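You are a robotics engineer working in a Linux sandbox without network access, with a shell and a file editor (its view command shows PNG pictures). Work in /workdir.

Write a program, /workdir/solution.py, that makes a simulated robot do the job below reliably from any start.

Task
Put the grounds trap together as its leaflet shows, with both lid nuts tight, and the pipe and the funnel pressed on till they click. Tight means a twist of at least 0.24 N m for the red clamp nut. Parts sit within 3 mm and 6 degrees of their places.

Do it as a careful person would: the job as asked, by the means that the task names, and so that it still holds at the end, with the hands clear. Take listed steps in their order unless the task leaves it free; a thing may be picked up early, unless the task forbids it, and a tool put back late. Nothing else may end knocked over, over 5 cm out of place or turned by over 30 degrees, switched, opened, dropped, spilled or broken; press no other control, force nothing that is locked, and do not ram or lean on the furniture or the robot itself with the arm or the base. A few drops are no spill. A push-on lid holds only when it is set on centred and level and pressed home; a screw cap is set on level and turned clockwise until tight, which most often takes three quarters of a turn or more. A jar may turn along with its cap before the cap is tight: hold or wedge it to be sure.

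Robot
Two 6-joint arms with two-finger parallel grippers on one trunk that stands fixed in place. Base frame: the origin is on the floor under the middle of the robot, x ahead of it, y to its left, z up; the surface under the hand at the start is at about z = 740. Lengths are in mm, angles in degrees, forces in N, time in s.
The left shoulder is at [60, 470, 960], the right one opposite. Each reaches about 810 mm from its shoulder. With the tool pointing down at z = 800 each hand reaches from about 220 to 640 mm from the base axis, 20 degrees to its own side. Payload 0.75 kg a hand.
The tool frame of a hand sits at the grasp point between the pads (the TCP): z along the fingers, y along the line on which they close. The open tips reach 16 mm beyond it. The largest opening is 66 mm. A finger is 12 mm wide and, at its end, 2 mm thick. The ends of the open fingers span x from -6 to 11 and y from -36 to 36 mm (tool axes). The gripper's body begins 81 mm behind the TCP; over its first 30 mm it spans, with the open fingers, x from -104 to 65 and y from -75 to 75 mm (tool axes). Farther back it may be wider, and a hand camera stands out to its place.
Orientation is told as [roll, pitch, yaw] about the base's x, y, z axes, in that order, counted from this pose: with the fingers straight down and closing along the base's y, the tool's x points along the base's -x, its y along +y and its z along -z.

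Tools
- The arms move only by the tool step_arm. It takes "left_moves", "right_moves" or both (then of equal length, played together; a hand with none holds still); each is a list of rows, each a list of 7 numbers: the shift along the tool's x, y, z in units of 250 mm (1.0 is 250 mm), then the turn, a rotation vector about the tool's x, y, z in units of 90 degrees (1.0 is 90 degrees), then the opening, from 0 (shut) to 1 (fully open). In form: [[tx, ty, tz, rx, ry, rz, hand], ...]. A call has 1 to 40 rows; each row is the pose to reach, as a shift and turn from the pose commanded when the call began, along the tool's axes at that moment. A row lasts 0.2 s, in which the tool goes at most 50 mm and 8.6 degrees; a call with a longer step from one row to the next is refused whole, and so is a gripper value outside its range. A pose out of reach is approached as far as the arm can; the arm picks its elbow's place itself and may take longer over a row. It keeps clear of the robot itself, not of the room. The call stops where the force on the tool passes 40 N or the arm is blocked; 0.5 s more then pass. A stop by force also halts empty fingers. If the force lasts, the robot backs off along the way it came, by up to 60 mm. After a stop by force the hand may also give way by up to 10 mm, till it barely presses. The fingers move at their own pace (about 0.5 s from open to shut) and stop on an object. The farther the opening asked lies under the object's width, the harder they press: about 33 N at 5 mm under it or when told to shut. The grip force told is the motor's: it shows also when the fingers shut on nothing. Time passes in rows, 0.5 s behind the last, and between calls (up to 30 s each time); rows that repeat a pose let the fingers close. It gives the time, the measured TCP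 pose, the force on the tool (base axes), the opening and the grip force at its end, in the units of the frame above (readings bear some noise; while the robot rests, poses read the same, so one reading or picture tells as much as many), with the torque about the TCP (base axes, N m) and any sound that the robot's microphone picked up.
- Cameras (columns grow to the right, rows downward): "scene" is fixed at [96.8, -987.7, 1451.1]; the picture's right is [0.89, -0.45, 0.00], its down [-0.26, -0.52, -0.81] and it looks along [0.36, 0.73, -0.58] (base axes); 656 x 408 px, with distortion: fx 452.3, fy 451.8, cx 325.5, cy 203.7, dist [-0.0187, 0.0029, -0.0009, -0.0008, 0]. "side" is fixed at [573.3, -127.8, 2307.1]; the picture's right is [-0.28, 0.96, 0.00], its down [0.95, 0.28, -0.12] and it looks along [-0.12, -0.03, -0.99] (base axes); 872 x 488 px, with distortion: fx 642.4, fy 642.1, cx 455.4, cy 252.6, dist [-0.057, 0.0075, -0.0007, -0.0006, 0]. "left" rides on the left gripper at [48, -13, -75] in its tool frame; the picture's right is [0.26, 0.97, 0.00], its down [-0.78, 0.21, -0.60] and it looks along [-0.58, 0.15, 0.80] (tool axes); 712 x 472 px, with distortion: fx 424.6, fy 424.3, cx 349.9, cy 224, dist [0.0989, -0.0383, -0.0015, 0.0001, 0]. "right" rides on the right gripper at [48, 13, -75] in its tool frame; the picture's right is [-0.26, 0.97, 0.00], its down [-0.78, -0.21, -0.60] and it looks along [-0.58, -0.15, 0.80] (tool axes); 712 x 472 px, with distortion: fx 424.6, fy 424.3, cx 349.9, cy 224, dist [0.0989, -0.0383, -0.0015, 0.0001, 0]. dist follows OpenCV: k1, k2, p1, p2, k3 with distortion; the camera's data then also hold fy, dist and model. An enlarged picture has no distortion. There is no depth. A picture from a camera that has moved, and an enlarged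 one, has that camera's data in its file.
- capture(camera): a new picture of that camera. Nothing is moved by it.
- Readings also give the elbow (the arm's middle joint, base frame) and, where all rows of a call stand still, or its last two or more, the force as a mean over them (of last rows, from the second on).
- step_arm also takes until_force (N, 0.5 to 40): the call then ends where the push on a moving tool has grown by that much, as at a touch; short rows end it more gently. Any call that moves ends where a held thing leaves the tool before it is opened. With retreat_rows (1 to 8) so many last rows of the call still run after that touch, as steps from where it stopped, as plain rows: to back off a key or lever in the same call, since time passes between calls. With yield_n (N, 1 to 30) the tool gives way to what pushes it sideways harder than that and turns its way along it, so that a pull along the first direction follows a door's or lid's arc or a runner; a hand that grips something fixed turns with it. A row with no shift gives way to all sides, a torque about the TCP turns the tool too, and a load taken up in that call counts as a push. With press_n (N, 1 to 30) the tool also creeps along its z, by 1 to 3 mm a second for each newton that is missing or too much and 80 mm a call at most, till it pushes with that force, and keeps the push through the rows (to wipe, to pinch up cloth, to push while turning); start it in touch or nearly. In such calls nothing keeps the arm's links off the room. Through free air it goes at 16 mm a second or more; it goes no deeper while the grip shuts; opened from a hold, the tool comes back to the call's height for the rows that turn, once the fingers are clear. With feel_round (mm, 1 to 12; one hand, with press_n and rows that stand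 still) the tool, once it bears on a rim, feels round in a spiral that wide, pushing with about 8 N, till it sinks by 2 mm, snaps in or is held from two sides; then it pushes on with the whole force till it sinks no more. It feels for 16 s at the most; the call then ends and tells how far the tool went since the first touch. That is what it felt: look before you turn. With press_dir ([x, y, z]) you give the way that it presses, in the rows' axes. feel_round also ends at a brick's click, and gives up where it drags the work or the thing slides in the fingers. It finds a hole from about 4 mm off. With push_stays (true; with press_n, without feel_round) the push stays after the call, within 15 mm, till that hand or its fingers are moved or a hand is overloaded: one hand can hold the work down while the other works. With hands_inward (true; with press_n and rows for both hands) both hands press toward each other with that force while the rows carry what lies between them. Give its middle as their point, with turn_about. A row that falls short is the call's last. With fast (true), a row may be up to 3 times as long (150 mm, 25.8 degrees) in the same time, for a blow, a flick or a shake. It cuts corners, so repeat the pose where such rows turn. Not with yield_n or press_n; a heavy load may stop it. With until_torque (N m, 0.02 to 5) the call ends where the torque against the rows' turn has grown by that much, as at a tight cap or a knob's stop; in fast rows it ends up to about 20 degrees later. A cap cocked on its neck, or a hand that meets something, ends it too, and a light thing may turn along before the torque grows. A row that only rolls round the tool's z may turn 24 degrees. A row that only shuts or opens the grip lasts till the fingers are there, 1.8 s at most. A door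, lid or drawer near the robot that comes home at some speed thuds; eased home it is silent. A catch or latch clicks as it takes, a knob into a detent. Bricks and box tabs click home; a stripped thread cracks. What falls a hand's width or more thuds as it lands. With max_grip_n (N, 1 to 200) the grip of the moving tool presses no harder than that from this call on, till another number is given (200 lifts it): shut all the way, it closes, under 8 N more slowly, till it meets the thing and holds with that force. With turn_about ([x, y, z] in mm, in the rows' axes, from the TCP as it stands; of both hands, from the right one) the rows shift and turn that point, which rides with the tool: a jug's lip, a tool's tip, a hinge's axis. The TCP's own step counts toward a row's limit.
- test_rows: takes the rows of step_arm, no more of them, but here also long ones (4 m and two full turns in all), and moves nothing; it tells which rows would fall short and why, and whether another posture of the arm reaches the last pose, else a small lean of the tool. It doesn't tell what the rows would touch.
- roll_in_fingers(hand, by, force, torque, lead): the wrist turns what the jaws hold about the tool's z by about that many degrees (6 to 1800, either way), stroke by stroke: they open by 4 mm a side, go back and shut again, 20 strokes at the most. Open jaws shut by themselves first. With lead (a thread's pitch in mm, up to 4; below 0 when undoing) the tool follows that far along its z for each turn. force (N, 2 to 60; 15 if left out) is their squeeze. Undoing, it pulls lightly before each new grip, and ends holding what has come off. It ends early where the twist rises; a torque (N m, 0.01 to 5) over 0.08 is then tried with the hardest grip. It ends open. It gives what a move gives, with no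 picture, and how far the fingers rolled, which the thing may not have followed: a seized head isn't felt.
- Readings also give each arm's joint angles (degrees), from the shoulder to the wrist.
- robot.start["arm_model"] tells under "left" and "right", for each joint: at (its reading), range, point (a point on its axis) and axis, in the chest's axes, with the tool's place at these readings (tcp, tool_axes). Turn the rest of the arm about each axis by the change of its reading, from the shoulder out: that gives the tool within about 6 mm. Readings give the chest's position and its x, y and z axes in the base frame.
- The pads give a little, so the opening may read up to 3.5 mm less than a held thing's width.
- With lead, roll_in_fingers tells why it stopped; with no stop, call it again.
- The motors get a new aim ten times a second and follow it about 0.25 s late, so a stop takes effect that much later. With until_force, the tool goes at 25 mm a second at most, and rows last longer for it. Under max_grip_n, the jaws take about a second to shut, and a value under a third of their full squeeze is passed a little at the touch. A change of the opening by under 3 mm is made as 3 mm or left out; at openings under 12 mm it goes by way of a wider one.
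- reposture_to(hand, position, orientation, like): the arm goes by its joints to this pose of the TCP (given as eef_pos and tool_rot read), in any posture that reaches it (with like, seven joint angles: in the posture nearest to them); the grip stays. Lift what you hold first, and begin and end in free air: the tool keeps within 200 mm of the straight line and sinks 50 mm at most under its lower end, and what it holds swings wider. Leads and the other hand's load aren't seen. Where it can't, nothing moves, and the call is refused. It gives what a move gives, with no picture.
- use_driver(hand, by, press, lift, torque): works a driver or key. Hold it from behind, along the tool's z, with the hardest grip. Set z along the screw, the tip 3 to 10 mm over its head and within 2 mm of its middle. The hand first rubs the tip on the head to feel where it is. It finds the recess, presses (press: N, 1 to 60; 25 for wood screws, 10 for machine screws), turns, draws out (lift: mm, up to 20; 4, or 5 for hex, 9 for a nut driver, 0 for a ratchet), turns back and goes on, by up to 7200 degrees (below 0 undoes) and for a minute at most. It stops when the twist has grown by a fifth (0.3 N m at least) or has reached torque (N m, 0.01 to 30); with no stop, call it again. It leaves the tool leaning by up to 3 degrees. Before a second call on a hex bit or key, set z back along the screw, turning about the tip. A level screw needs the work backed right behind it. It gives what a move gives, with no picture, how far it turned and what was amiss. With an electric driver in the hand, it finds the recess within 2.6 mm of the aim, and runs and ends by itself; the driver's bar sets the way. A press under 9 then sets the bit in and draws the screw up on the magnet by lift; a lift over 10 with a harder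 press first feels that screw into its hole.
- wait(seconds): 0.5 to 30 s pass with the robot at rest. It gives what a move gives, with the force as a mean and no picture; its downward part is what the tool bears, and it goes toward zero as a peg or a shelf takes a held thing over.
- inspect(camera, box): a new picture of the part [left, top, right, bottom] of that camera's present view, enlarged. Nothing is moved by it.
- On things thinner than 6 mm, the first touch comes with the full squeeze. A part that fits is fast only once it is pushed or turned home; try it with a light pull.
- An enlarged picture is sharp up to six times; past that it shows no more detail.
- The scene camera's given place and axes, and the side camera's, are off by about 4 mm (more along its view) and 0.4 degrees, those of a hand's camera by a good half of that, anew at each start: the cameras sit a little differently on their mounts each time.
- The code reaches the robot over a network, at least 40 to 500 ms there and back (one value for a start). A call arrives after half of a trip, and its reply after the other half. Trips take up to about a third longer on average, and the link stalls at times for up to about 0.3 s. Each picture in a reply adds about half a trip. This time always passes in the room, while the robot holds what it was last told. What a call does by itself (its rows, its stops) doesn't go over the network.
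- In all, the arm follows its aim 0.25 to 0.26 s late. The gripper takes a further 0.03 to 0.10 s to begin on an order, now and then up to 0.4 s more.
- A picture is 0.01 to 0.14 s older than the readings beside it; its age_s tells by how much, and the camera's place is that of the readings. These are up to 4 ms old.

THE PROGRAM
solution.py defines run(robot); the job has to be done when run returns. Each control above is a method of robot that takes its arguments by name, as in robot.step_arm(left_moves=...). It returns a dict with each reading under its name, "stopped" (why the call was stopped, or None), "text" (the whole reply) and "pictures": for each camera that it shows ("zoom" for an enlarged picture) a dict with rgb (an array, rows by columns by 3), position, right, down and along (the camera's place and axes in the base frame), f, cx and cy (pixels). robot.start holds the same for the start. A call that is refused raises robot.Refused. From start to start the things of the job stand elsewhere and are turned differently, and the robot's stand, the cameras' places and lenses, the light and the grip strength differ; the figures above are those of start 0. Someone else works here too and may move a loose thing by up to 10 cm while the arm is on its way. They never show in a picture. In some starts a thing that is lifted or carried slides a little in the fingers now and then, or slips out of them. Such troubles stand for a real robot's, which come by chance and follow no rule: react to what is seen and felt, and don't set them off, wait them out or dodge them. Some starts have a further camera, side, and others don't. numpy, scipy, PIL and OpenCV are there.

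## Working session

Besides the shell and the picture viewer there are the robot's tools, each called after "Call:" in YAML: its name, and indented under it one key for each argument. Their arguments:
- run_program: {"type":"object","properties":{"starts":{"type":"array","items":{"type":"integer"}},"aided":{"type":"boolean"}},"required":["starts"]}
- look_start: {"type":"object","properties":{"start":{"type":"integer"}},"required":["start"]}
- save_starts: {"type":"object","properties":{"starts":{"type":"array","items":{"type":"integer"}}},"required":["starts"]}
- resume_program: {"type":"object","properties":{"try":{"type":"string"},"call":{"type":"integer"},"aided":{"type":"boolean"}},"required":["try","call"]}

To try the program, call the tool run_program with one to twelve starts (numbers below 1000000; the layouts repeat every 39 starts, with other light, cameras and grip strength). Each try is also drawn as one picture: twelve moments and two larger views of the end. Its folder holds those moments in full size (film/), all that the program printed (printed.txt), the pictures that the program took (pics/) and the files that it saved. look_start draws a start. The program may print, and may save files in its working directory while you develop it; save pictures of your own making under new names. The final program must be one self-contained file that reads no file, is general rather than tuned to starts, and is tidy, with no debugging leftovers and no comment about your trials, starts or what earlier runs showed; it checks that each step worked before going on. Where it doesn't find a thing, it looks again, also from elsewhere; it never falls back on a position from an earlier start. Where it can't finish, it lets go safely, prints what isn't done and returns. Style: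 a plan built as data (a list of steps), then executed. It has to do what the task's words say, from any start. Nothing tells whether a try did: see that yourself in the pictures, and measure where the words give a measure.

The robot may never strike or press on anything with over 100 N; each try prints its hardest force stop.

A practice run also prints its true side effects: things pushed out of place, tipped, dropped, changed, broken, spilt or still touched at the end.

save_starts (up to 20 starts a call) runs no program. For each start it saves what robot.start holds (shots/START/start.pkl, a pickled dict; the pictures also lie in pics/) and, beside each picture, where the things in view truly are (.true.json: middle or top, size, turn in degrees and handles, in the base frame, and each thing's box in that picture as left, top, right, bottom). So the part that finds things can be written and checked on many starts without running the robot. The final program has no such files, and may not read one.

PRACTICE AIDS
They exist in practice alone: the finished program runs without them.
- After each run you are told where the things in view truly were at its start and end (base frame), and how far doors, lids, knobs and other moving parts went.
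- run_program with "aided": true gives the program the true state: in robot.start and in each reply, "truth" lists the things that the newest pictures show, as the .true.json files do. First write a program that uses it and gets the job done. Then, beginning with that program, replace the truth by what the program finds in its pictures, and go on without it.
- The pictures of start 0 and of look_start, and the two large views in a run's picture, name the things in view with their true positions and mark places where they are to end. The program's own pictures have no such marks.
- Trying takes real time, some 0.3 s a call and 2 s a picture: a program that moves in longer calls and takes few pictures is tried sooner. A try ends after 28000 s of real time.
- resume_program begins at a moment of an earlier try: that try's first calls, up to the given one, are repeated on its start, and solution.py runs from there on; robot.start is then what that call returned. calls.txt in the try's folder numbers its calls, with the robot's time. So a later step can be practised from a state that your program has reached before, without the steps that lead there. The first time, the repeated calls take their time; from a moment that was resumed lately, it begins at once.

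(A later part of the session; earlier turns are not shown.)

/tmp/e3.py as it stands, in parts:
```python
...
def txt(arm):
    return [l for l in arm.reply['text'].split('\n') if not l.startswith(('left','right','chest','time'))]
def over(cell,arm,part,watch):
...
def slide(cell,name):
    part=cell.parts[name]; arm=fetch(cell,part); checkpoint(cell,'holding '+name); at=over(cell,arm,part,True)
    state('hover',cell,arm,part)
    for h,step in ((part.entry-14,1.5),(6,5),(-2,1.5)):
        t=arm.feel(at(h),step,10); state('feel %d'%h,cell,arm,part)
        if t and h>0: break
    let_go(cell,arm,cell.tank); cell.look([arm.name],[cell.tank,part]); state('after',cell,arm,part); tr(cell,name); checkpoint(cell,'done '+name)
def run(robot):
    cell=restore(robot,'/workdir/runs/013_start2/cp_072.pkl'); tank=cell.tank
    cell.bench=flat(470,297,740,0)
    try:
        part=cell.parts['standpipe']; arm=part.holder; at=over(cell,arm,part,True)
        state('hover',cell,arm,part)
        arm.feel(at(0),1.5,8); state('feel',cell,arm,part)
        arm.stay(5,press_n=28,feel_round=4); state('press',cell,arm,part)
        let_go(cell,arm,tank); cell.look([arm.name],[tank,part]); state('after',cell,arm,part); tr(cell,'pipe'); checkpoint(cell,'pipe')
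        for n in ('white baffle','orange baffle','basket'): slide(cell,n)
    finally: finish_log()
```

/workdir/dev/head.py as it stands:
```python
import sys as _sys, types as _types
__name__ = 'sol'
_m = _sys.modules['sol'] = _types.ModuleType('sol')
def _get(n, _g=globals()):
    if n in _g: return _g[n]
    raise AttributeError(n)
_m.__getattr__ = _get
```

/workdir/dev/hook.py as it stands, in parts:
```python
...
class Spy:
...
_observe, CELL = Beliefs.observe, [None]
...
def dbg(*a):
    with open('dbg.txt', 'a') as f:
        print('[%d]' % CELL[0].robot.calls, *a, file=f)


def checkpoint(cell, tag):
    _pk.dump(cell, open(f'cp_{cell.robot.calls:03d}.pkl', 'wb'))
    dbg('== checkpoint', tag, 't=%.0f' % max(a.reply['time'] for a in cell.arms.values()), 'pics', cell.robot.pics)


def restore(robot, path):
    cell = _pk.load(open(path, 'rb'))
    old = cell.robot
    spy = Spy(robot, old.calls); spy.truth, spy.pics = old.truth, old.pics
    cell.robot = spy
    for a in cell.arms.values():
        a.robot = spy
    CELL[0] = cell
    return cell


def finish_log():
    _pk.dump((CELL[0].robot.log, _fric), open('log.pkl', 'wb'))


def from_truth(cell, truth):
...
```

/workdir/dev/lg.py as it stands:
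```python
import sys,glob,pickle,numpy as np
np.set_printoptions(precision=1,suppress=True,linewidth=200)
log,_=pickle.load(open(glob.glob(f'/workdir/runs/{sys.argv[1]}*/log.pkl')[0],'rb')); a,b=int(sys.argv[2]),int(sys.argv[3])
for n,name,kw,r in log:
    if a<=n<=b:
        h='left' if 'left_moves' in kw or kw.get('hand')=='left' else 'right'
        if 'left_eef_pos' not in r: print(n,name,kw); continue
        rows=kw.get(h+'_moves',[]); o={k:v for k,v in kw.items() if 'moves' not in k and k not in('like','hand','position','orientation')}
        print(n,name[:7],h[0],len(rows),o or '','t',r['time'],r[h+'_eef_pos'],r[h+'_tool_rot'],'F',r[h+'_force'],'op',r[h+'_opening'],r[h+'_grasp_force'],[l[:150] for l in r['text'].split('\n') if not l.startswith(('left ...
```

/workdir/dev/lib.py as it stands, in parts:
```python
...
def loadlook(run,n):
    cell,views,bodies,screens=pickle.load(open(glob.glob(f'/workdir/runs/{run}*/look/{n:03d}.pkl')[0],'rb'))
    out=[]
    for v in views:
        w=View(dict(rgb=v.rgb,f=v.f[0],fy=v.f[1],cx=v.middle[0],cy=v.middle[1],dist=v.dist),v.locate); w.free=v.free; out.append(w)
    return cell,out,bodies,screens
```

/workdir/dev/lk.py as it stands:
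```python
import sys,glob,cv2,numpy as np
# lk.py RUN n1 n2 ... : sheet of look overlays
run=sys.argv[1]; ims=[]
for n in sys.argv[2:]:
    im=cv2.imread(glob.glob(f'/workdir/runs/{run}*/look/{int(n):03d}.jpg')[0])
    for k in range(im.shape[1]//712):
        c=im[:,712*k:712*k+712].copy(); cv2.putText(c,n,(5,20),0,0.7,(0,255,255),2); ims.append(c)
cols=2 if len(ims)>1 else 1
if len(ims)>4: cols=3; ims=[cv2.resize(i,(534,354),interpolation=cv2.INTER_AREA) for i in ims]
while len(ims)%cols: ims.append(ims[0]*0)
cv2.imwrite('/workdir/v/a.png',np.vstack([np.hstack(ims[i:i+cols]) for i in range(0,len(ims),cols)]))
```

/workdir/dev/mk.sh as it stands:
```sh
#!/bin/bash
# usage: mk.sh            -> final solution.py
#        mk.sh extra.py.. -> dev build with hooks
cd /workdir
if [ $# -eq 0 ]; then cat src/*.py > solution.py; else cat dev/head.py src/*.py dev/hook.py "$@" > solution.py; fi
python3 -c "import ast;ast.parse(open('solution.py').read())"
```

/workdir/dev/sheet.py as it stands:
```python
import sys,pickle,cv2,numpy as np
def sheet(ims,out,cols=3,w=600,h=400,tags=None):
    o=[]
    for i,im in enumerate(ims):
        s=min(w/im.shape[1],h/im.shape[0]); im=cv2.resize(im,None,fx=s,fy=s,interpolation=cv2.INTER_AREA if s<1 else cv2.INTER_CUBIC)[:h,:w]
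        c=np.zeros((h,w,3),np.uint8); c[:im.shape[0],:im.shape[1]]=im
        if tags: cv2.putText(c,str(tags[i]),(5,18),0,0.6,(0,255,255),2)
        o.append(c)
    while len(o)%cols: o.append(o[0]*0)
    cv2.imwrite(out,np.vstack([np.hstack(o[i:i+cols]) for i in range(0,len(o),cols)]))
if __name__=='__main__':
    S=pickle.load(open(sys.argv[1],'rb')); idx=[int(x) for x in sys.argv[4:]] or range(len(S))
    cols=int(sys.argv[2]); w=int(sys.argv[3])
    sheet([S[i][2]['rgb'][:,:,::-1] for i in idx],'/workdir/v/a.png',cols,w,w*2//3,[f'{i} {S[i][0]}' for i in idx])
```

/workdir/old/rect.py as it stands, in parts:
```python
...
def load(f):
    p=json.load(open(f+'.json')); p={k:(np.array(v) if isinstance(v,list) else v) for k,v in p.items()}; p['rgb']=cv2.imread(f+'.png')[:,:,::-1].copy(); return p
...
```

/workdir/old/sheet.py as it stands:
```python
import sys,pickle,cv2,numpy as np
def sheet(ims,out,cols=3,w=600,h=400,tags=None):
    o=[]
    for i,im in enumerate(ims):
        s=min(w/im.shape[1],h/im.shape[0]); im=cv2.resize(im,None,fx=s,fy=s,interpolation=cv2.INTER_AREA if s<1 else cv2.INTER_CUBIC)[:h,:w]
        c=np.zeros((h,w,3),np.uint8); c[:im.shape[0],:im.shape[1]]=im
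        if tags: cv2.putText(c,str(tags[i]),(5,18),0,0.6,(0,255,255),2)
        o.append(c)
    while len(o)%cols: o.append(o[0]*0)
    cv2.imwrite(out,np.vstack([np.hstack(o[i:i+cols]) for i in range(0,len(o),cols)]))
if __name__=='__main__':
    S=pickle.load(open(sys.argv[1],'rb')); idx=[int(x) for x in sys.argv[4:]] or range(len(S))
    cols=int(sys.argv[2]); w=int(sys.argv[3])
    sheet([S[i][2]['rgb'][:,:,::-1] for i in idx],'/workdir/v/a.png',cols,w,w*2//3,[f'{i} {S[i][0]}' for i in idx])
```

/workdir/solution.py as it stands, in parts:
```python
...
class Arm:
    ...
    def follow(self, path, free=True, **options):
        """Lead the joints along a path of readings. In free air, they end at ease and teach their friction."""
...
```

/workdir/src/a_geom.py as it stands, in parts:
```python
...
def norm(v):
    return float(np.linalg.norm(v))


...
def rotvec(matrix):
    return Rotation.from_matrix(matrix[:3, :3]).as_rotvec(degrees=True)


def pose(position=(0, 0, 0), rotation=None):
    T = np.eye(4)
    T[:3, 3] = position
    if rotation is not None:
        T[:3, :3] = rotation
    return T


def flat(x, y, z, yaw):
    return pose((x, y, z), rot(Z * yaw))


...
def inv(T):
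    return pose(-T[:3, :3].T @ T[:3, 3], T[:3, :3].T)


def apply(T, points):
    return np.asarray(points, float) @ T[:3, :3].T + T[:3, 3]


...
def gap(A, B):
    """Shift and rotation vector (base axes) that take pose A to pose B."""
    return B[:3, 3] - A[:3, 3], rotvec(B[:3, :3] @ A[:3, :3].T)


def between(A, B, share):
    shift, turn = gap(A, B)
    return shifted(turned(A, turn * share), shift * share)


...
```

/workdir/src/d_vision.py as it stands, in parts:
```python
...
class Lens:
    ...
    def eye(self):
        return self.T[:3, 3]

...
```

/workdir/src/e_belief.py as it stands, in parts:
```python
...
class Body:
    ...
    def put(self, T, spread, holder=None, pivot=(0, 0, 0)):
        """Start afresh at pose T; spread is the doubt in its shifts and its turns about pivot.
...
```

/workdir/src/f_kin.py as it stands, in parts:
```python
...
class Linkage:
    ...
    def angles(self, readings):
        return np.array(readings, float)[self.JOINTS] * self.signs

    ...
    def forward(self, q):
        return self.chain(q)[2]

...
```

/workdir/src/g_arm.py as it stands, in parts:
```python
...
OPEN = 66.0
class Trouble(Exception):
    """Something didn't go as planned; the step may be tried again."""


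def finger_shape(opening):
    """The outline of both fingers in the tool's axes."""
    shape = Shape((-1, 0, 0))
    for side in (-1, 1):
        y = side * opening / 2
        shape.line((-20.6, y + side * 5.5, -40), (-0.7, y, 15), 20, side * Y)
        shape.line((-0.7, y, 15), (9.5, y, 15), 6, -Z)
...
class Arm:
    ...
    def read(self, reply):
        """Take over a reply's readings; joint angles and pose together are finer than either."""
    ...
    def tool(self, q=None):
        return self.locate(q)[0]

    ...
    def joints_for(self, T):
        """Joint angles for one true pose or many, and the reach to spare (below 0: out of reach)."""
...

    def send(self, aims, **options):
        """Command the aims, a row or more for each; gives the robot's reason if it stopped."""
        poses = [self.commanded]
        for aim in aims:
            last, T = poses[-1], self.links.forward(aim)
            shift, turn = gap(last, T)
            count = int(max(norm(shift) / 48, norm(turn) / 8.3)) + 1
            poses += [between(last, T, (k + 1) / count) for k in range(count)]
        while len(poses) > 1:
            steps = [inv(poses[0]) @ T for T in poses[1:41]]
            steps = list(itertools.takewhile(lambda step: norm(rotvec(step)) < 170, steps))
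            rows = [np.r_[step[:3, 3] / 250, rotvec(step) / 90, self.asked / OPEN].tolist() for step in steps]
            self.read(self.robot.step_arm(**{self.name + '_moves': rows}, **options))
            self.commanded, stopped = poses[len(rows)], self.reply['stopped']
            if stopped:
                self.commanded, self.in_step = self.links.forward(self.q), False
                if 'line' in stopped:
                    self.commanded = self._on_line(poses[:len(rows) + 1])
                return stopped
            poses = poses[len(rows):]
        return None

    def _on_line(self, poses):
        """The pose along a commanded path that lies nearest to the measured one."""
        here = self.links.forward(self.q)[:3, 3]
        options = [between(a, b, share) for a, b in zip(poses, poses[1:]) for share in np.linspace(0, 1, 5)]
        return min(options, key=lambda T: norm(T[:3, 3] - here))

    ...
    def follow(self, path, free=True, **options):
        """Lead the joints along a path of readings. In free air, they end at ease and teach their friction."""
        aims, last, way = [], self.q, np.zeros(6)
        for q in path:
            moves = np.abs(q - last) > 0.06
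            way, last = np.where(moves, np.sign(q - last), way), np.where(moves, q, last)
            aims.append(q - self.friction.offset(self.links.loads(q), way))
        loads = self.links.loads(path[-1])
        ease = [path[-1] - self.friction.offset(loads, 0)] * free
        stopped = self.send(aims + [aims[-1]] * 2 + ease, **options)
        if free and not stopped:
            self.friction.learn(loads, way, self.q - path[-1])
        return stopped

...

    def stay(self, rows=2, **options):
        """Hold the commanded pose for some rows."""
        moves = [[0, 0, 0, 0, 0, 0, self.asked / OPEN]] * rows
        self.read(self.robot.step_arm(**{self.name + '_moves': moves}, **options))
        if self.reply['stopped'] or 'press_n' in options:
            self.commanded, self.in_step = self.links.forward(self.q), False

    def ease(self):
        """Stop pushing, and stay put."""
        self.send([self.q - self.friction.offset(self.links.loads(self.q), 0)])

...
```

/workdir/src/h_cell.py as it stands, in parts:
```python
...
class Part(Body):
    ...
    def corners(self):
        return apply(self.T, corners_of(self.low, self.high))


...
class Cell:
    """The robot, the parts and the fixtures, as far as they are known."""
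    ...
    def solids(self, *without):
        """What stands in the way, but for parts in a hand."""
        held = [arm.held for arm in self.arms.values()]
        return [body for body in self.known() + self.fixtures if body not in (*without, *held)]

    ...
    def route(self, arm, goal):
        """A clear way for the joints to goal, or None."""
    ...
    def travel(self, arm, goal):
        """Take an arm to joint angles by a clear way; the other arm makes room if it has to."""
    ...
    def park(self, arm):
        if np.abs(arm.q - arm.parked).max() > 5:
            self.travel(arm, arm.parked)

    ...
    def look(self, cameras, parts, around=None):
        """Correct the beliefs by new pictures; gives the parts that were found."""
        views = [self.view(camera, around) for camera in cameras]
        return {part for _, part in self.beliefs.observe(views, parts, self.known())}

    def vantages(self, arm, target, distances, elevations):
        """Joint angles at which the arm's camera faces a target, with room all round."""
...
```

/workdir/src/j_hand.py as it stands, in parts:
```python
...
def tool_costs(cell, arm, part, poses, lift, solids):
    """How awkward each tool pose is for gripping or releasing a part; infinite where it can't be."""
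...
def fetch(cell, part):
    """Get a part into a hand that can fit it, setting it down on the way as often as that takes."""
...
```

```bash
cd /workdir && paste <(sed -n '28,72p' runs/013*/calls.txt) <(sed -n '28,72p' runs/014*/calls.txt) | awk '{print $1,$2,$4,$6}' | paste - - - ; python3 dev/lg.py 013 41 48 | cut -c1-330;  python3 dev/lg.py 013 59 66 | cut -c1-330; cat > /tmp/e4.py <<'E'

def run(robot):
    print(robot.start['text'][:260])
E
dev/mk.sh /tmp/e4.py
```

```text
28 116.6 capture 116.6	29 124.3 step_arm 124.3	30 129.5 step_arm 129.5
31 157.0 step_arm 157.0	32 159.7 step_arm 159.7	33 159.8 capture 159.8
34 161.5 step_arm 161.5	35 163.1 step_arm 163.1	36 165.2 step_arm 165.2
37 166.8 step_arm 166.8	38 169.2 step_arm 169.2	39 175.8 step_arm 175.8
40 180.8 step_arm 180.8	41 182.9 step_arm 182.9	42 185.7 step_arm 185.7
43 186.6 step_arm 186.5	44 187.8 step_arm 187.7	45 190.6 step_arm 190.6
46 191.5 reposture_to 191.4	47 194.8 step_arm 194.8	48 203.6 step_arm 203.5
49 206.2 step_arm 206.2	50 206.3 capture 206.3	51 207.7 step_arm 207.8
52 209.3 step_arm 209.4	53 211.4 step_arm 211.4	54 212.8 step_arm 212.9
55 214.6 step_arm 214.6	56 217.0 step_arm 217.0	57 223.1 step_arm 222.1
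58 225.3 step_arm 224.3	59 227.4 step_arm 226.3	60 230.0 step_arm 229.0
61 230.9 step_arm 229.8	62 232.1 step_arm 231.2	63 234.9 step_arm 234.1
64 236.5 step_arm 235.7	65 242.0 step_arm 241.2	66 242.1 capture 241.3
67 243.4 step_arm 242.8	68 245.0 step_arm 244.4	69 247.1 step_arm 246.4
70 248.5 step_arm 247.9	71 249.7 step_arm 249.3	72 252.1 step_arm 251.7
41 step_ar l 7  t 182.9 [480.7, 455.3, 771.7] [-0.3, -0.2, 85.9] F [-2.8, -0.1, -0.6] op 35.7 28.9 
42 step_ar l 10 {'until_force': 8} t 185.7 [483.6, 453.1, 761.9] [-0.7, -0.3, 85.9] F [0.7, 0.2, 0.0] op 35.7 28.5 ["stopped in row 10 (left hand): the force on the tool changed by as much as was asked; the commanded pose now lies on the row's line, as far along as t"]
43 step_ar l 1  t 186.6 [483.5, 453.1, 761.9] [-0.8, -0.3, 85.9] F [3.8, -0.8, -1.5] op 35.7 29.5 
44 step_ar l 2  t 187.8 [482.8, 453.0, 761.8] [-0.8, -0.3, 85.9] F [1.8, 0.6, -1.1] op 54.6 0.1 
45 step_ar l 11  t 190.6 [482.0, 453.2, 833.7] [-1.5, -0.3, 85.9] F [-0.3, -0.7, -1.9] op 54.6 0.1 
46 repostu l 0  t 191.5 [482.1, 453.0, 834.0] [-1.5, -0.3, 86.0] F [-1.2, -0.4, -0.2] op 54.6 0.1 
47 step_ar l 2  t 194.8 [482.4, 452.8, 834.6] [-1.6, -0.3, 85.9] F [-0.7, 0.1, -0.1] op 65.5 0.0 
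48 step_ar l 40  t 203.6 [481.3, 498.9, 854.4] [-14.2, -37.6, -71.0] F [-2.9, -1.4, 0.1] op 65.5 0.2 
59 step_ar l 7  t 227.4 [513.4, 491.3, 789.0] [-3.2, 44.2, 100.1] F [-2.3, -1.0, 0.1] op 36.8 29.2 
60 step_ar l 9 {'until_force': 8} t 230.0 [515.6, 491.8, 781.3] [-3.5, 44.3, 100.2] F [-3.2, -0.5, 5.2] op 36.8 28.9 
61 step_ar l 1  t 230.9 [515.9, 491.8, 781.5] [-3.6, 44.3, 100.0] F [-0.9, -0.6, -1.6] op 36.8 29.0 
62 step_ar l 2  t 232.1 [515.7, 492.2, 780.6] [-3.7, 44.2, 100.1] F [2.2, 1.1, -0.9] op 54.8 0.1 
63 step_ar l 11  t 234.9 [503.7, 535.3, 826.4] [-4.1, 44.2, 100.1] F [0.0, -0.8, -2.7] op 54.8 0.1 
64 step_ar l 2  t 236.5 [504.3, 535.9, 827.3] [-4.3, 44.2, 99.9] F [-0.7, -1.3, -1.2] op 65.7 0.1 
65 step_ar l 24  t 242.0 [519.9, 489.6, 861.3] [0.1, -0.5, 26.3] F [0.4, -0.7, -0.6] op 65.7 0.1 
66 capture {'camera': 'left'}
```

Call:
resume_program:
  try: "013_start2"
  call: 72
  aided: true

```text
start 2: the program ran to its end; ended at 252 s after 0 calls; force stops 0; side effects: none; picture: runs/015_start2/film.png
truly, at the start (base frame, mm): grounds trap tank middle [438.0, 85.0, 813.0], turned 95.0 degrees; white baffle middle [470.0, 297.0, 811.0], turned -90.0 degrees; orange baffle middle [470.0, 354.0, 811.0], turned -90.0 degrees; strainer basket middle [321.0, 461.0, 780.0], turned -92.0 degrees; trap lid middle [398.0, -271.0, 758.0], turned 9.0 degrees; white standpipe middle [254.0, 65.0, 759.0], turned 101.0 degrees; red clamp nut middle [237.0, -54.0, 748.0], turned -29.0 degrees; red clamp nut middle [294.0, 168.0, 748.0], turned -50.0 degrees; blue inlet funnel middle [264.0, 274.0, 765.0], turned 59.0 degrees
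truly, at the end (base frame, mm): grounds trap tank middle [438.0, 85.0, 813.0], turned 95.0 degrees; white baffle middle [470.0, 297.0, 811.0], turned -90.0 degrees; orange baffle middle [470.0, 354.0, 811.0], turned -90.0 degrees; strainer basket middle [321.0, 461.0, 780.0], turned -92.0 degrees; trap lid middle [398.0, -271.0, 758.0], turned 9.0 degrees; white standpipe middle [455.0, 452.0, 760.0], turned -148.0 degrees; red clamp nut middle [237.0, -54.0, 748.0], turned -29.0 degrees; red clamp nut middle [294.0, 168.0, 748.0], turned -50.0 degrees; blue inlet funnel middle [264.0, 274.0, 765.0], turned 59.0 degrees
time: 251.7
left_eef_pos: [514.5, 478.8, 848.0]
left_tool_rot: [-0.2, -23.8, -1.4]
left_force: [0.0, -0.4, 1.3]
left_torque: [-0.03, 0.12, -0.01]
left_opening: 0.0
left_grasp_force: 22.7
left_joint angles: [-1.8, 17.7, 0.0, 113.4, 3.5, 25.2, -6.1]
left_elbow:
```

```bash
cd /workdir && python3 - <<'E'
s=open('src/g_arm.py').read()
a=s.index("    def send(self"); b=s.index("    def _on_line")
s=s[:a]+'''    def command(self, steps, **options):
        """One call: steps are poses in the axes of the commanded one. Gives the robot's reason if it stopped."""
        rows = [np.r_[step[:3, 3] / 250, rotvec(step) / 90, self.asked / OPEN].tolist() for step in steps]
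        path = [self.commanded, *(self.commanded @ step for step in steps)]
        self.read(self.robot.step_arm(**{self.name + '_moves': rows}, **options))
        stopped = self.reply['stopped'] or ('out of reach' if 'out of reach' in self.reply['text'] else None)
        self.commanded = path[-1]
        if stopped or 'press_n' in options:
            self.commanded = self._on_line(path) if stopped and 'line' in stopped else self.links.forward(self.q)
            self.in_step = False
        if self.held and self.asked == 0 and self.opening < self.held.width - 7:
            raise Dropped(self)
        return stopped

    def send(self, aims, **options):
        """Command the aims (joint angles), a row or more for each."""
        poses = [self.commanded]
        for aim in aims:
            last, T = poses[-1], self.links.forward(aim)
            shift, turn = gap(last, T)
            count = int(max(norm(shift) / 48, norm(turn) / 8.3)) + 1
            poses += [between(last, T, (k + 1) / count) for k in range(count)]
        while len(poses) > 1:
            steps = [inv(poses[0]) @ T for T in poses[1:41]]
            steps = list(itertools.takewhile(lambda step: norm(rotvec(step)) < 170, steps))
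            stopped = self.command(steps, **options)
            if stopped:
                return stopped
            poses = poses[len(steps):]
        return None

'''+s[b:]
a=s.index("    def stay(self"); b=s.index("    def ease(self")
s=s[:a]+'''    def stay(self, rows=2, **options):
        """Hold the commanded pose for some rows."""
        return self.command([np.eye(4)] * rows, **options)

'''+s[b:]
s=s.replace('''may be tried again."""
''','''may be tried again."""


class Dropped(Trouble):
    """A part has left the fingers."""

    def __init__(self, arm):
        super().__init__(f'the {arm.held.name} slipped out of the fingers')
''')
s=s.replace('''        if free and not stopped:
            self.friction''','''        if free and not stopped and np.abs(self.q - path[-1]).max() > 4:
            self.in_step, stopped = False, 'it did not follow'
        if free and not stopped:
            self.friction''')
open('src/g_arm.py','w').write(s)
s=open('dev/hook.py').read()
s=s.replace("    CELL[0] = cell\n    return cell","    CELL[0] = cell\n    for a in cell.arms.values():\n        d = np.array(robot.start[a.name + '_eef_pos']) - a.reply[a.name + '_eef_pos'], robot.start[a.name + '_opening'] - a.opening\n        dbg('restored', a.name, *d)\n        assert norm(d[0]) < 8 and abs(d[1]) < 3, 'replay diverged'\n        a.read(robot.start)\n    return cell")
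open('dev/hook.py','w').write(s)
s=open('dev/lg.py').read()
s=s.replace("('left','right','chest','time','stops so')","('left_','right_','chest','time','stops so','left joints','right joints')")
open('dev/lg.py','w').write(s)
s=open('/tmp/e3.py').read()
s=s.replace("('left','right','chest','time')","('left_','right_','chest','time','stops so','left joints','right joints')")
s=s.replace("    cell=restore(robot,'/workdir/runs/013_start2/cp_072.pkl'); tank=cell.tank\n    cell.bench=flat(470,297,740,0)\n    try:\n","    cell=CELL[0]=Cell(Spy(robot)); from_truth(cell,robot.start['truth']); tank=cell.tank\n    try:\n        calib(cell)\n").replace("arm=part.holder;","arm=fetch(cell,part);")
s='''
def calib(cell):
    tank=cell.tank
    for arm in cell.arms.values(): cell.park(arm)
    for c in cell.cameras: cell.look([c],[tank],tank.corners())
    for arm in cell.arms.values():
        opts=cell.vantages(arm,apply(tank.T,tank.middle),(280,360),(45,60,75)); chosen=[]
        opts=[q for q in opts if abs(q[3])<60]
        for k in range(3):
            d=[min([norm((q-c)*[2,2,2,1,1,.5]) for c in chosen+[arm.parked]]) for q in opts]; q=opts[int(np.argmax(d))]; chosen.append(q)
            cell.travel(arm,q)
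            cell.look([arm.name],[tank])
        cell.park(arm)
    checkpoint(cell,'calibrated')
'''+s
open('/tmp/e3.py','w').write(s)
E
dev/mk.sh /tmp/e3.py
```

```text
(no output)
```

Call:
run_program:
  starts: [2]
  aided: true

```text
start 2: the program crashed; ended at 250 s after 69 calls; force stops 0; side effects: trap pipe is still touched; picture: runs/016_start2/film.png
truly, at the start (base frame, mm): grounds trap tank middle [438.0, 85.0, 813.0], turned 95.0 degrees; white baffle middle [470.0, 297.0, 811.0], turned -90.0 degrees; orange baffle middle [470.0, 354.0, 811.0], turned -90.0 degrees; strainer basket middle [321.0, 461.0, 780.0], turned -92.0 degrees; trap lid middle [398.0, -271.0, 758.0], turned 9.0 degrees; white standpipe middle [254.0, 65.0, 759.0], turned 101.0 degrees; red clamp nut middle [237.0, -54.0, 748.0], turned -29.0 degrees; red clamp nut middle [294.0, 168.0, 748.0], turned -50.0 degrees; blue inlet funnel middle [264.0, 274.0, 765.0], turned 59.0 degrees
truly, at the end (base frame, mm): grounds trap tank middle [438.0, 85.0, 813.0], turned 95.0 degrees; white baffle middle [470.0, 303.0, 811.0], turned -90.0 degrees; orange baffle middle [470.0, 354.0, 811.0], turned -90.0 degrees; strainer basket middle [321.0, 461.0, 780.0], turned -92.0 degrees; trap lid middle [398.0, -271.0, 758.0], turned 9.0 degrees; white standpipe middle [450.0, 283.0, 901.0], turned 167.0 degrees; red clamp nut middle [237.0, -54.0, 748.0], turned -29.0 degrees; red clamp nut middle [294.0, 168.0, 748.0], turned -50.0 degrees; blue inlet funnel middle [264.0, 274.0, 765.0], turned 59.0 degrees
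Traceback (most recent call last):
  File "solution.py", line 1715, in run
    part=cell.parts['standpipe']; arm=fetch(cell,part); at=over(cell,arm,part,True)
                                                           ~~~~^^^^^^^^^^^^^^^^^^^^
  File "solution.py", line 1687, in over
    cell.travel(arm,arm.joints_for(at(max(part.entry+25,RIM+20-part.seat[2,3])))[0])
    ~~~~~~~~~~~^^^^^^^^^^^^^^^^^^^^^^^^^^^^^^^^^^^^^^^^^^^^^^^^^^^^^^^^^^^^^^^^^^^^^
  File "solution.py", line 1296, in travel
    raise Trouble(f'the {arm.name} arm was stopped: {stopped}')
sol.Trouble: the left arm was stopped: it did not follow
```

```bash
cd /workdir/runs/016* && tail -n +9 dbg.txt
```

```text
[27] == checkpoint calibrated t=120 pics 8
[30] look 0.2s standp 0.91(175) d2.3/0.1
[34] grasp standpipe left 5 0 miss [-0.5  1.  -0.   0.2  0.  -0.1] F [-0.3  0.3  0.1] cost 13.862872927997952
[35] shut 35.7 F [0.5 1.2 0.5] moved [-0.4  0.8  0.2  0.1  0.  -0.1]
[36] lifted 35.7 F [-0.3  1.8 -0.6]
[40] put down False [ 0.2 -0.1  0.6 -0.1  0.  -0.1] F [-3.7  0.4  2.6]
[47] look 0.2s standp 0.75(294) d1.8/0.1
[51] grasp standpipe left 4 12 miss [ 0.1 -0.8 -0.7  0.1  0.2 -0. ] F [-0.1 -0.6 -0.5] cost 17.076366771391612
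[52] shut 36.3 F [ 0.2 -0.6  0.9] moved [-0.2 -1.1 -0.3 -0.   0.  -0.3]
[53] lifted 36.3 F [ 1.1  1.3 -1.1]
[57] put down False [ 1.8 -0.6  1.5 -0.2 -0.1  0.3] F [-1.3 -1.   6.1]
[63] look 0.2s standp 0.62(391) d1.5/0.2
[66] grasp standpipe left 0 20 miss [-0.6 -0.   0.7 -0.   0.2 -0.1] F [ 0.6  0.1 -0.5] cost 4.230742112325626
[67] shut 37.2 F [ 0.8 -0.3  0.4] moved [-0.7 -0.   0.8 -0.   0.2 -0.1]
[68] lifted 37.2 F [ 1.9 -0.4 -1.1]
```

```bash
cd /workdir && python3 dev/lg.py 016 68 70;  python3 - <<'E'
import pickle,glob,numpy as np
np.set_printoptions(precision=1,suppress=True,linewidth=200)
log,_=pickle.load(open(glob.glob('runs/016*/log.pkl')[0],'rb'))
n,name,kw,r=log[-1]; print(r['stopped'],[k for k in r if not k.startswith(('left_','right_'))]); print(np.array(kw['left_moves'])[::2]*[250,250,250,90,90,90,1])
E
```

```text
68 step_ar l 9  t 241.9 [481.5, 487.0, 829.2] [0.4, 0.4, 11.1] F [1.9, -0.4, -1.1] op 37.2 29.2 
69 step_ar l 36  t 250.1 [449.6, 278.8, 919.7] [-1.5, 1.5, 90.2] F [2.9, -5.7, 11.0] op 37.0 29.1 
None ['stopped', 'text', 'time', "left joints allow a turn about the tool's z of", 'chest position', 'chest axes', 'truth']
[[  -3.3   -0.   -22.4    0.1   -1.1   -0.1    0. ]
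 [  -5.3    0.4  -51.7    0.1   -1.1   -0.1    0. ]
 [  -4.2    1.4  -81.6    0.1   -1.    -0.1    0. ]
 [   0.1    2.7 -111.7    0.1   -1.    -0.2    0. ]
 [   0.4  -15.1 -100.8   -0.3    1.    -6.9    0. ]
 [   2.1  -31.9 -100.7   -0.3    0.9  -13.5    0. ]
 [   4.8  -48.7 -100.5   -0.3    0.8  -20.2    0. ]
 [   8.5  -65.5 -100.3   -0.2    0.7  -26.9    0. ]
 [  13.5  -82.7 -100.2   -0.1    0.8  -33.6    0. ]
 [  19.3  -99.2 -100.    -0.     0.8  -40.2    0. ]
 [  26.1 -115.6  -99.8    0.     0.8  -46.9    0. ]
 [  33.9 -131.6  -99.6    0.1    0.8  -53.6    0. ]
 [  42.7 -147.3  -99.4    0.2    0.9  -60.3    0. ]
 [  52.5 -162.5  -99.1    0.2    0.9  -66.9    0. ]
 [  63.2 -177.3  -98.9    0.3    1.   -73.6    0. ]
 [  74.8 -191.5  -98.7    0.3    1.1  -80.3    0. ]
 [  75.9 -191.7  -72.5    0.3    1.1  -80.3    0. ]
 [  75.9 -191.7  -72.5    0.3    1.1  -80.3    0. ]]
```

```bash
cd /workdir/dev && head -9 ../runs/016*/dbg.txt; cat > /tmp/t.py <<'E'
from lib import *
cell,views,bodies,screens=loadlook('016',63); print(cell.tank.T); print(cell.parts['standpipe'].T,cell.parts['standpipe'].seat)
E
python3 -c "exec(open('/tmp/t.py').read())"; grep -n "def at" -A3 ../solution.py
```

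```text
[5] look 0.2s tank 0.72(1534) d1.9/0.1
[6] look 0.4s tank 0.58(3196) d0.2/0.1
[9] look 0.3s tank 0.73(2772) d1.0/0.0
[12] look 0.3s tank 0.67(2321) d0.7/0.1
[15] look 0.3s tank 0.75(2826) d1.1/0.1
[19] look 0.5s tank 0.68(3010) d0.5/0.0
[22] look 0.3s tank 0.63(2947) d0.9/0.2
[25] look 0.2s tank 0.74(2965) d0.1/0.0
[27] == checkpoint calibrated t=120 pics 8
[[ -0.09  -1.    -0.   439.49]
 [  1.    -0.09  -0.    85.17]
 [  0.    -0.     1.   740.17]
 [  0.     0.     0.     1.  ]]
[[  0.26  -0.97  -0.   487.15]
 [  0.97   0.26   0.   489.06]
 [ -0.     0.     1.   740.  ]
 [  0.     0.     0.     1.  ]] [[ 1.   0.   0.  99.5]
 [ 0.   1.   0.   0. ]
 [ 0.   0.   1.  37. ]
 [ 0.   0.   0.   1. ]]
1685:    def at(h):
1686-        tank.refresh(); return tank.T@pose(Z*h)@part.seat@turn@inv(part.value)
1687-    cell.travel(arm,arm.joints_for(at(max(part.entry+25,RIM+20-part.seat[2,3])))[0])
1688-    arm.move(at(part.entry+10))
```

```bash
cd /workdir/dev && cat > /tmp/t.py <<'E'
from lib import *
cell,views,bodies,screens=loadlook('016',63); arm=cell.arms['left']; part=cell.parts['standpipe']; tank=cell.tank
log,_=pickle.load(open(glob.glob('../runs/016*/log.pkl')[0],'rb'))
arm.read(log[-2][3]); part.put(inv(part.grips[0]),[1]*6,arm); arm.held=part
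poses=tank.T@part.seat@part.turns@inv(part.value)
c=tool_costs(cell,arm,part,poses,part.entry+12,cell.solids()); print(c,c.argmin())
turn=part.turns[c.argmin()]; T=tank.T@pose(Z*111)@part.seat@turn@inv(part.value); print(T)
q,s=arm.joints_for(T); print(q,s); p=cell.route(arm,q); print(np.array([arm.tool(q)[:3,3] for q in p]).T)
print(np.array(p)[-3:],arm.links.angles(log[-1][3]['left_joint angles']))
E
python3 -c "exec(open('/tmp/t.py').read())"
```

```text
[2.86 6.64  inf  inf  inf  inf  inf  inf  inf  inf  inf 5.67 4.34 5.67  inf  inf  inf  inf  inf  inf  inf  inf  inf 6.64  inf  inf  inf  inf  inf  inf  inf  inf  inf  inf  inf  inf  inf
  inf  inf  inf  inf  inf  inf  inf  inf  inf  inf  inf] 0
[[  0.09  -1.     0.   430.6 ]
 [ -1.    -0.09   0.   184.13]
 [ -0.    -0.    -1.   944.24]
 [  0.     0.     0.     1.  ]]
[ -37.88   23.57   79.27    0.44   76.91 -129.22] 98.60272295054904
[[487.19 489.64 490.91 490.95 489.76 487.31 483.59 485.89 487.82 489.38 490.55 491.35 491.75 491.76 491.38 490.61 489.43 487.85 485.86 483.48 480.68 477.48 473.88 469.87 465.46 460.64
  455.43 449.81 443.8  437.39 430.6  430.95 430.6 ]
 [487.21 487.31 487.36 487.37 487.32 487.22 487.07 474.82 462.46 449.99 437.42 424.76 412.03 399.24 386.39 373.51 360.6  347.68 334.75 321.84 308.94 296.09 283.28 270.54 257.87 245.29
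  232.81 220.44 208.19 196.09 184.13 183.86 184.13]
 [848.58 869.81 891.41 913.3  935.42 957.67 980.   980.11 980.2  980.29 980.37 980.43 980.49 980.54 980.58 980.61 980.64 980.65 980.65 980.65 980.64 980.61 980.58 980.54 980.49 980.43
  980.36 980.29 980.2  980.1  980.   962.06 944.24]]
[[ -37.89   22.37   74.24    0.44   83.13 -129.21]
 [ -37.88   22.97   76.75    0.44   80.02 -129.22]
 [ -37.88   23.57   79.27    0.44   76.91 -129.22]] [ -25.8   17.6   93.7   -0.8   66.7 -115.8]
```

```bash
cd /workdir/dev && cat >> /tmp/t.py <<'E'
class F:
    def step_arm(s,**kw): print(np.array(kw['left_moves'])[::6]*[250,250,250,90,90,90,1]); return log[-1][3]
arm.robot=F(); arm.commanded=arm.links.forward(arm.q); arm.asked=0; print(arm.friction.terms); arm.follow(p)
E
python3 -c "exec(open('/tmp/t.py').read())" | tail -14; cd ..; python3 dev/lg.py 016 65 68; sed -n '1680,1690p' solution.py
```

```text
 [ -37.88   22.97   76.75    0.44   80.02 -129.22]
 [ -37.88   23.57   79.27    0.44   76.91 -129.22]] [ -25.8   17.6   93.7   -0.8   66.7 -115.8]
[[ 0.05  0.    0.15  0.  ]
 [-0.11  1.92  0.66  0.55]
 [ 0.06  0.07  0.4  -0.14]
 [ 0.06 -0.4   0.2  -0.03]
 [ 0.12  0.22  0.22 -0.01]
 [-0.08  0.    0.19  0.  ]]
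[[  -9.23   -1.75  -39.27    0.43   -2.49    0.07    0.  ]
 [   0.59    0.58 -169.47    0.38   -2.4    -0.02    0.  ]
 [   6.22  -76.41 -155.65    0.23   -0.64  -20.06    0.  ]
 [  27.02 -151.45 -156.36    0.56   -0.78  -40.08    0.  ]
 [  61.9  -223.22 -156.6     1.     -0.76  -60.09    0.  ]
 [ 110.3  -288.99 -156.35    1.47   -0.52  -80.11    0.  ]]
65 step_ar l 5  t 236.0 [485.8, 488.0, 829.4] [0.3, 0.1, 11.0] F [0.0, 0.3, -0.9] op 55.0 0.1 
66 step_ar l 8  t 238.2 [484.4, 486.9, 798.3] [0.3, 0.2, 11.0] F [0.6, 0.1, -0.5] op 55.0 0.1 
67 step_ar l 2  t 239.5 [484.3, 486.9, 798.3] [0.3, 0.2, 11.0] F [0.8, -0.3, 0.4] op 37.2 28.8 
68 step_ar l 9  t 241.9 [481.5, 487.0, 829.2] [0.4, 0.4, 11.1] F [1.9, -0.4, -1.1] op 37.2 29.2 
    return [l for l in arm.reply['text'].split('\n') if not l.startswith(('left_','right_','chest','time','stops so','left joints','right joints'))]
def over(cell,arm,part,watch):
    tank=cell.tank
    poses=tank.T@part.seat@part.turns@inv(part.value)
    turn=part.turns[tool_costs(cell,arm,part,poses,part.entry+12,cell.solids()).argmin()]
    def at(h):
        tank.refresh(); return tank.T@pose(Z*h)@part.seat@turn@inv(part.value)
    cell.travel(arm,arm.joints_for(at(max(part.entry+25,RIM+20-part.seat[2,3])))[0])
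    arm.move(at(part.entry+10))
    cams=[arm.name]
    if watch:
```

```bash
cd /workdir && python3 - <<'E'
s=open('src/g_arm.py').read()
s=s.replace('''    def command(self, steps, **options):
        """One call: steps are poses in the axes of the commanded one. Gives the robot's reason if it stopped."""
        rows = [np.r_[step[:3, 3] / 250, rotvec(step) / 90, self.asked / OPEN].tolist() for step in steps]
        path = [self.commanded, *(self.commanded @ step for step in steps)]
''','''    def command(self, poses, **options):
        """One call, with a row for each pose; gives the robot's reason if it stopped."""
        path, steps = [self.commanded, *poses], inv(self.commanded) @ np.array(poses)
        rows = [np.r_[step[:3, 3] / 250, rotvec(step) / 90, self.asked / OPEN].tolist() for step in steps]
''')
s=s.replace('''            steps = [inv(poses[0]) @ T for T in poses[1:41]]
            steps = list(itertools.takewhile(lambda step: norm(rotvec(step)) < 170, steps))
            stopped = self.command(steps, **options)
            if stopped:
                return stopped
            poses = poses[len(steps):]
''','''            some = list(itertools.takewhile(lambda T: norm(gap(poses[0], T)[1]) < 170, poses[1:41]))
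            stopped = self.command(some, **options)
            if stopped:
                return stopped
            poses = poses[len(some):]
''')
s=s.replace("return self.command([np.eye(4)] * rows, **options)","return self.command([self.commanded] * rows, **options)")
open('src/g_arm.py','w').write(s)
E
dev/mk.sh /tmp/e3.py
```

```text
(no output)
```

Call:
run_program:
  starts: [2]
  aided: true

```text
start 2: the program crashed; ended at 346 s after 120 calls; force stops 0; side effects: none; picture: runs/017_start2/film.png
truly, at the start (base frame, mm): grounds trap tank middle [438.0, 85.0, 813.0], turned 95.0 degrees; white baffle middle [470.0, 297.0, 811.0], turned -90.0 degrees; orange baffle middle [470.0, 354.0, 811.0], turned -90.0 degrees; strainer basket middle [321.0, 461.0, 780.0], turned -92.0 degrees; trap lid middle [398.0, -271.0, 758.0], turned 9.0 degrees; white standpipe middle [254.0, 65.0, 759.0], turned 101.0 degrees; red clamp nut middle [237.0, -54.0, 748.0], turned -29.0 degrees; red clamp nut middle [294.0, 168.0, 748.0], turned -50.0 degrees; blue inlet funnel middle [264.0, 274.0, 765.0], turned 59.0 degrees
truly, at the end (base frame, mm): grounds trap tank middle [438.0, 85.0, 813.0], turned 95.0 degrees; white baffle middle [440.0, 60.0, 837.0], turned 88.0 degrees; orange baffle middle [470.0, 354.0, 811.0], turned -90.0 degrees; strainer basket middle [321.0, 461.0, 780.0], turned -92.0 degrees; trap lid middle [398.0, -271.0, 758.0], turned 9.0 degrees; white standpipe middle [430.0, 184.0, 819.0], turned -169.0 degrees; red clamp nut middle [237.0, -54.0, 748.0], turned -29.0 degrees; red clamp nut middle [294.0, 168.0, 748.0], turned -50.0 degrees; blue inlet funnel middle [264.0, 274.0, 765.0], turned 59.0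 degrees; trap leaflet middle [753.0, -205.0, 873.0], turned -93.0 degrees
Traceback (most recent call last):
  File "solution.py", line 1719, in run
    for n in ('white baffle','orange baffle','basket'): slide(cell,n)
                                                        ~~~~~^^^^^^^^
  File "solution.py", line 1704, in slide
    part=cell.parts[name]; arm=fetch(cell,part); checkpoint(cell,'holding '+name); at=over(cell,arm,part,True)
                               ~~~~~^^^^^^^^^^^
  File "solution.py", line 1509, in fetch
    spot, costs = stopover(cell, part, now, goal)
                  ~~~~~~~~^^^^^^^^^^^^^^^^^^^^^^^
  File "solution.py", line 1529, in stopover
    raise Trouble(f'no way to bring the {part.name} to its place')
sol.Trouble: no way to bring the orange baffle to its place
```

```bash
cd /workdir/runs/017* && tail -n +9 dbg.txt | cut -c1-330
```

```text
[27] == checkpoint calibrated t=119 pics 8
[30] look 0.2s standp 0.92(175) d2.2/0.0
[33] grasp standpipe left 5 0 miss [-1.   0.4 -0.1 -0.1  0.1  0. ] F [0.3 2.  1.2] cost 13.86323774302544
[34] shut 35.7 F [-0.7 -0.1 -0.6] moved [-0.9  0.1  0.1 -0.1  0.1  0. ]
[35] lifted 35.7 F [-0.2 -0.1 -0.6]
[39] put down True [ 0.9  0.1  0.2 -0.1 -0.1 -0.2] F [-2.1 -0.4  6.3]
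[47] look 0.2s standp 0.72(296) d1.9/0.2
[50] grasp standpipe left 4 12 miss [ 0.  -1.1  0.5 -0.1 -0.1 -0. ] F [-0.5  0.  -0.3] cost 16.786057502280876
[51] shut 36.5 F [2.  1.2 0.5] moved [-0.2 -0.9  0.6 -0.  -0.1 -0.1]
[52] lifted 36.5 F [-0.8  0.  -0.8]
[56] put down False [ 0.8 -0.8  0.3 -0.3 -0.4 -0.1] F [-0.3  1.8  3.5]
[62] look 0.2s standp 0.58(400) d1.0/0.2
[65] grasp standpipe left 0 17 miss [-0.4  0.9 -0.9  0.2  0.  -0.1] F [ 0.6  0.3 -0.8] cost 4.32131838845733
[66] shut 37.4 F [ 0.5 -0.4 -0.5] moved [-0.4  0.8 -0.9  0.1  0.  -0. ]
[67] lifted 37.4 F [ 2.1  0.7 -1.1]
[73] look 0.6s tank 0.68(244),0.64(752) d0.2/0.1 | standp 0.69(230),0.75(225) d0.3/0.4
[73] inhand change [-0.5  0.1 -0.2 -0.3 -0.3  0. ] doubt [0.18, 0.31, 0.27, 0.18, 0.17, 0.64]
[75] aligned [ 0.  -0.4 -0.4 -0.1 -0.1 -0.1]
[77] look 0.2s tank 0.70(177),0.00(568) d0.0/0.0 | standp 0.69(234),0.00(257) d0.1/0.0
[77] inhand change [ 0. -0. -0. -0.  0. -0.] doubt [0.2, 0.25, 0.27, 0.15, 0.14, 0.64]
[78] aligned [ 0.   0.2 -0.5  0.1 -0.   0.3]
[78] hover rel [ 0.3 -0.1 27. ] tilt 0.1 yaw 0.3 F [-1.   1.2 -1.6] open 37.4 []
[79] feel rel [-0.4  0.3  5.9] tilt 0.1 yaw -0.2 F [0.5 0.7 2.9] open 37.4 ["stopped in row 18 (left hand): the force on the tool changed by as much as was asked; the commanded pose now lies on the row's line, as far along as the tool got"]
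[80] press rel [-1.3 -1.   4.8] tilt 1.2 yaw -3.6 F [-4.3 -0.7  5. ] open 37.0 ['the left tool went since the first touch: [-0.3, 0.8, -1.4]']
[85] look 0.2s tank 0.59(654) d0.1/0.0 | standp 0.60(316) d0.9/0.9
[85] after rel [-0.5 -0.9  5. ] tilt 0.4 yaw -3.7 F [ 0.4  0.3 -0.9] open 55.0 []
[86] truth white standpipe [430.0, 184.0, 819.0] -169.0 180 [784.0, 854.0] tank [438.0, 85.0, 813.0] 95.0
[86] == checkpoint pipe t=287 pics 17
[89] look 0.2s white  0.50(397) d5.6/2.3
[93] grasp white baffle left 2 0 miss [ 0.9 -0.1  0.1 -0.2 -0.   0. ] F [ 1.8 -0.6 -0.8] cost 7.50816954446821
[94] shut 12.2 F [ 3.5 -0.5  1.2] moved [ 0.8 -0.3  0.  -0.1 -0.1  0.1]
[95] lifted 12.2 F [ 1.3 -0.9  0.4]
[95] == checkpoint holding white baffle t=305 pics 18
[101] look 0.7s tank 0.77(655),0.55(1418) d0.1/0.0 | white  0.49(105),0.00(957) d4.5/2.0
[101] inhand change [-2.8  3.6 -0.9 -1.7 -1.  -0.6] doubt [3.57, 0.5, 1.39, 0.22, 1.74, 0.45]
[107] aligned [-0.2  0.5 -0.4 -0.   0.1 -0. ]
[109] look 0.4s tank 0.74(664),0.00(1395) d0.0/0.0 | white  0.48(116),0.00(956) d0.7/0.3
[109] inhand change [-0.6  0.1 -0.3 -0.1 -0.3 -0. ] doubt [3.03, 0.4, 1.25, 0.17, 1.48, 0.37]
[112] aligned [ 0.4  0.2  0.2 -0.  -0.   0.2]
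[112] hover rel [  0.1  -0.4 128.2] tilt 0.0 yaw 0.2 F [-3.3  2.3 -3. ] open 12.2 []
[113] feel 110 rel [ -1.9  -1.4 117.2] tilt 0.9 yaw 0.0 F [ 1.  -3.6  3.8] open 12.2 []
[114] feel 6 rel [-10.1   2.3 113.5] tilt 2.3 yaw -1.0 F [-1.1  0.5  0.4] open 12.2 ["stopped in row 4 (left hand): the force on the tool changed by as much as was asked; the commanded pose now lies on the row's line, as far along as the tool got"]
[119] look 0.3s tank 0.71(902) d0.0/0.0 | white  0.00(299) d0.0/0.0
[119] after rel [-13.2   2.8 118. ] tilt 2.6 yaw -1.9 F [ 0.6 -1.9  1.6] open 29.2 []
[120] truth white baffle [440.0, 60.0, 837.0] 88.0 2 [775.0, 899.0] tank [438.0, 85.0, 813.0] 95.0
[120] == checkpoint done white baffle t=345 pics 24
```

```bash
cd /workdir && python3 dev/lk.py 017 73 77 85 89 101 119; python3 dev/lg.py 017 78 84 | cut -c1-400
```

```text
78 step_ar l 4  t 259.1 [429.8, 183.9, 860.6] [-0.7, 0.1, 91.6] F [-1.0, 1.2, -1.6] op 37.4 29.6 
79 step_ar l 21 {'until_force': 8} t 263.7 [429.5, 183.3, 839.5] [-0.5, 0.2, 91.1] F [0.5, 0.7, 2.9] op 37.4 28.9 ["stopped in row 18 (left hand): the force on the tool changed by as much as was asked; the commanded pose now lies on the row's line, as far along as t"]
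80 step_ar l 5 {'press_n': 28, 'feel_round': 4} t 281.1 [430.2, 183.6, 838.3] [-1.2, 1.2, 87.6] F [-4.3, -0.7, 5.0] op 37.0 29.0 ['the left tool went since the first touch: [-0.3, 0.8, -1.4]']
81 step_ar l 1  t 282.0 [430.1, 183.4, 838.4] [-1.3, 1.0, 87.5] F [-2.7, -2.0, -1.7] op 37.0 29.0 
82 step_ar l 2  t 283.2 [430.9, 185.7, 838.5] [-1.2, 0.7, 87.5] F [-0.6, 0.7, -0.3] op 55.0 0.0 
83 step_ar l 11  t 286.0 [432.7, 187.8, 902.6] [-1.4, 0.3, 87.1] F [0.2, -0.1, -1.2] op 55.0 0.1 
84 repostu l 0  t 286.9 [433.1, 188.1, 902.9] [-1.5, 0.2, 87.2] F [0.4, 0.3, -0.9] op 55.0 0.2 
```

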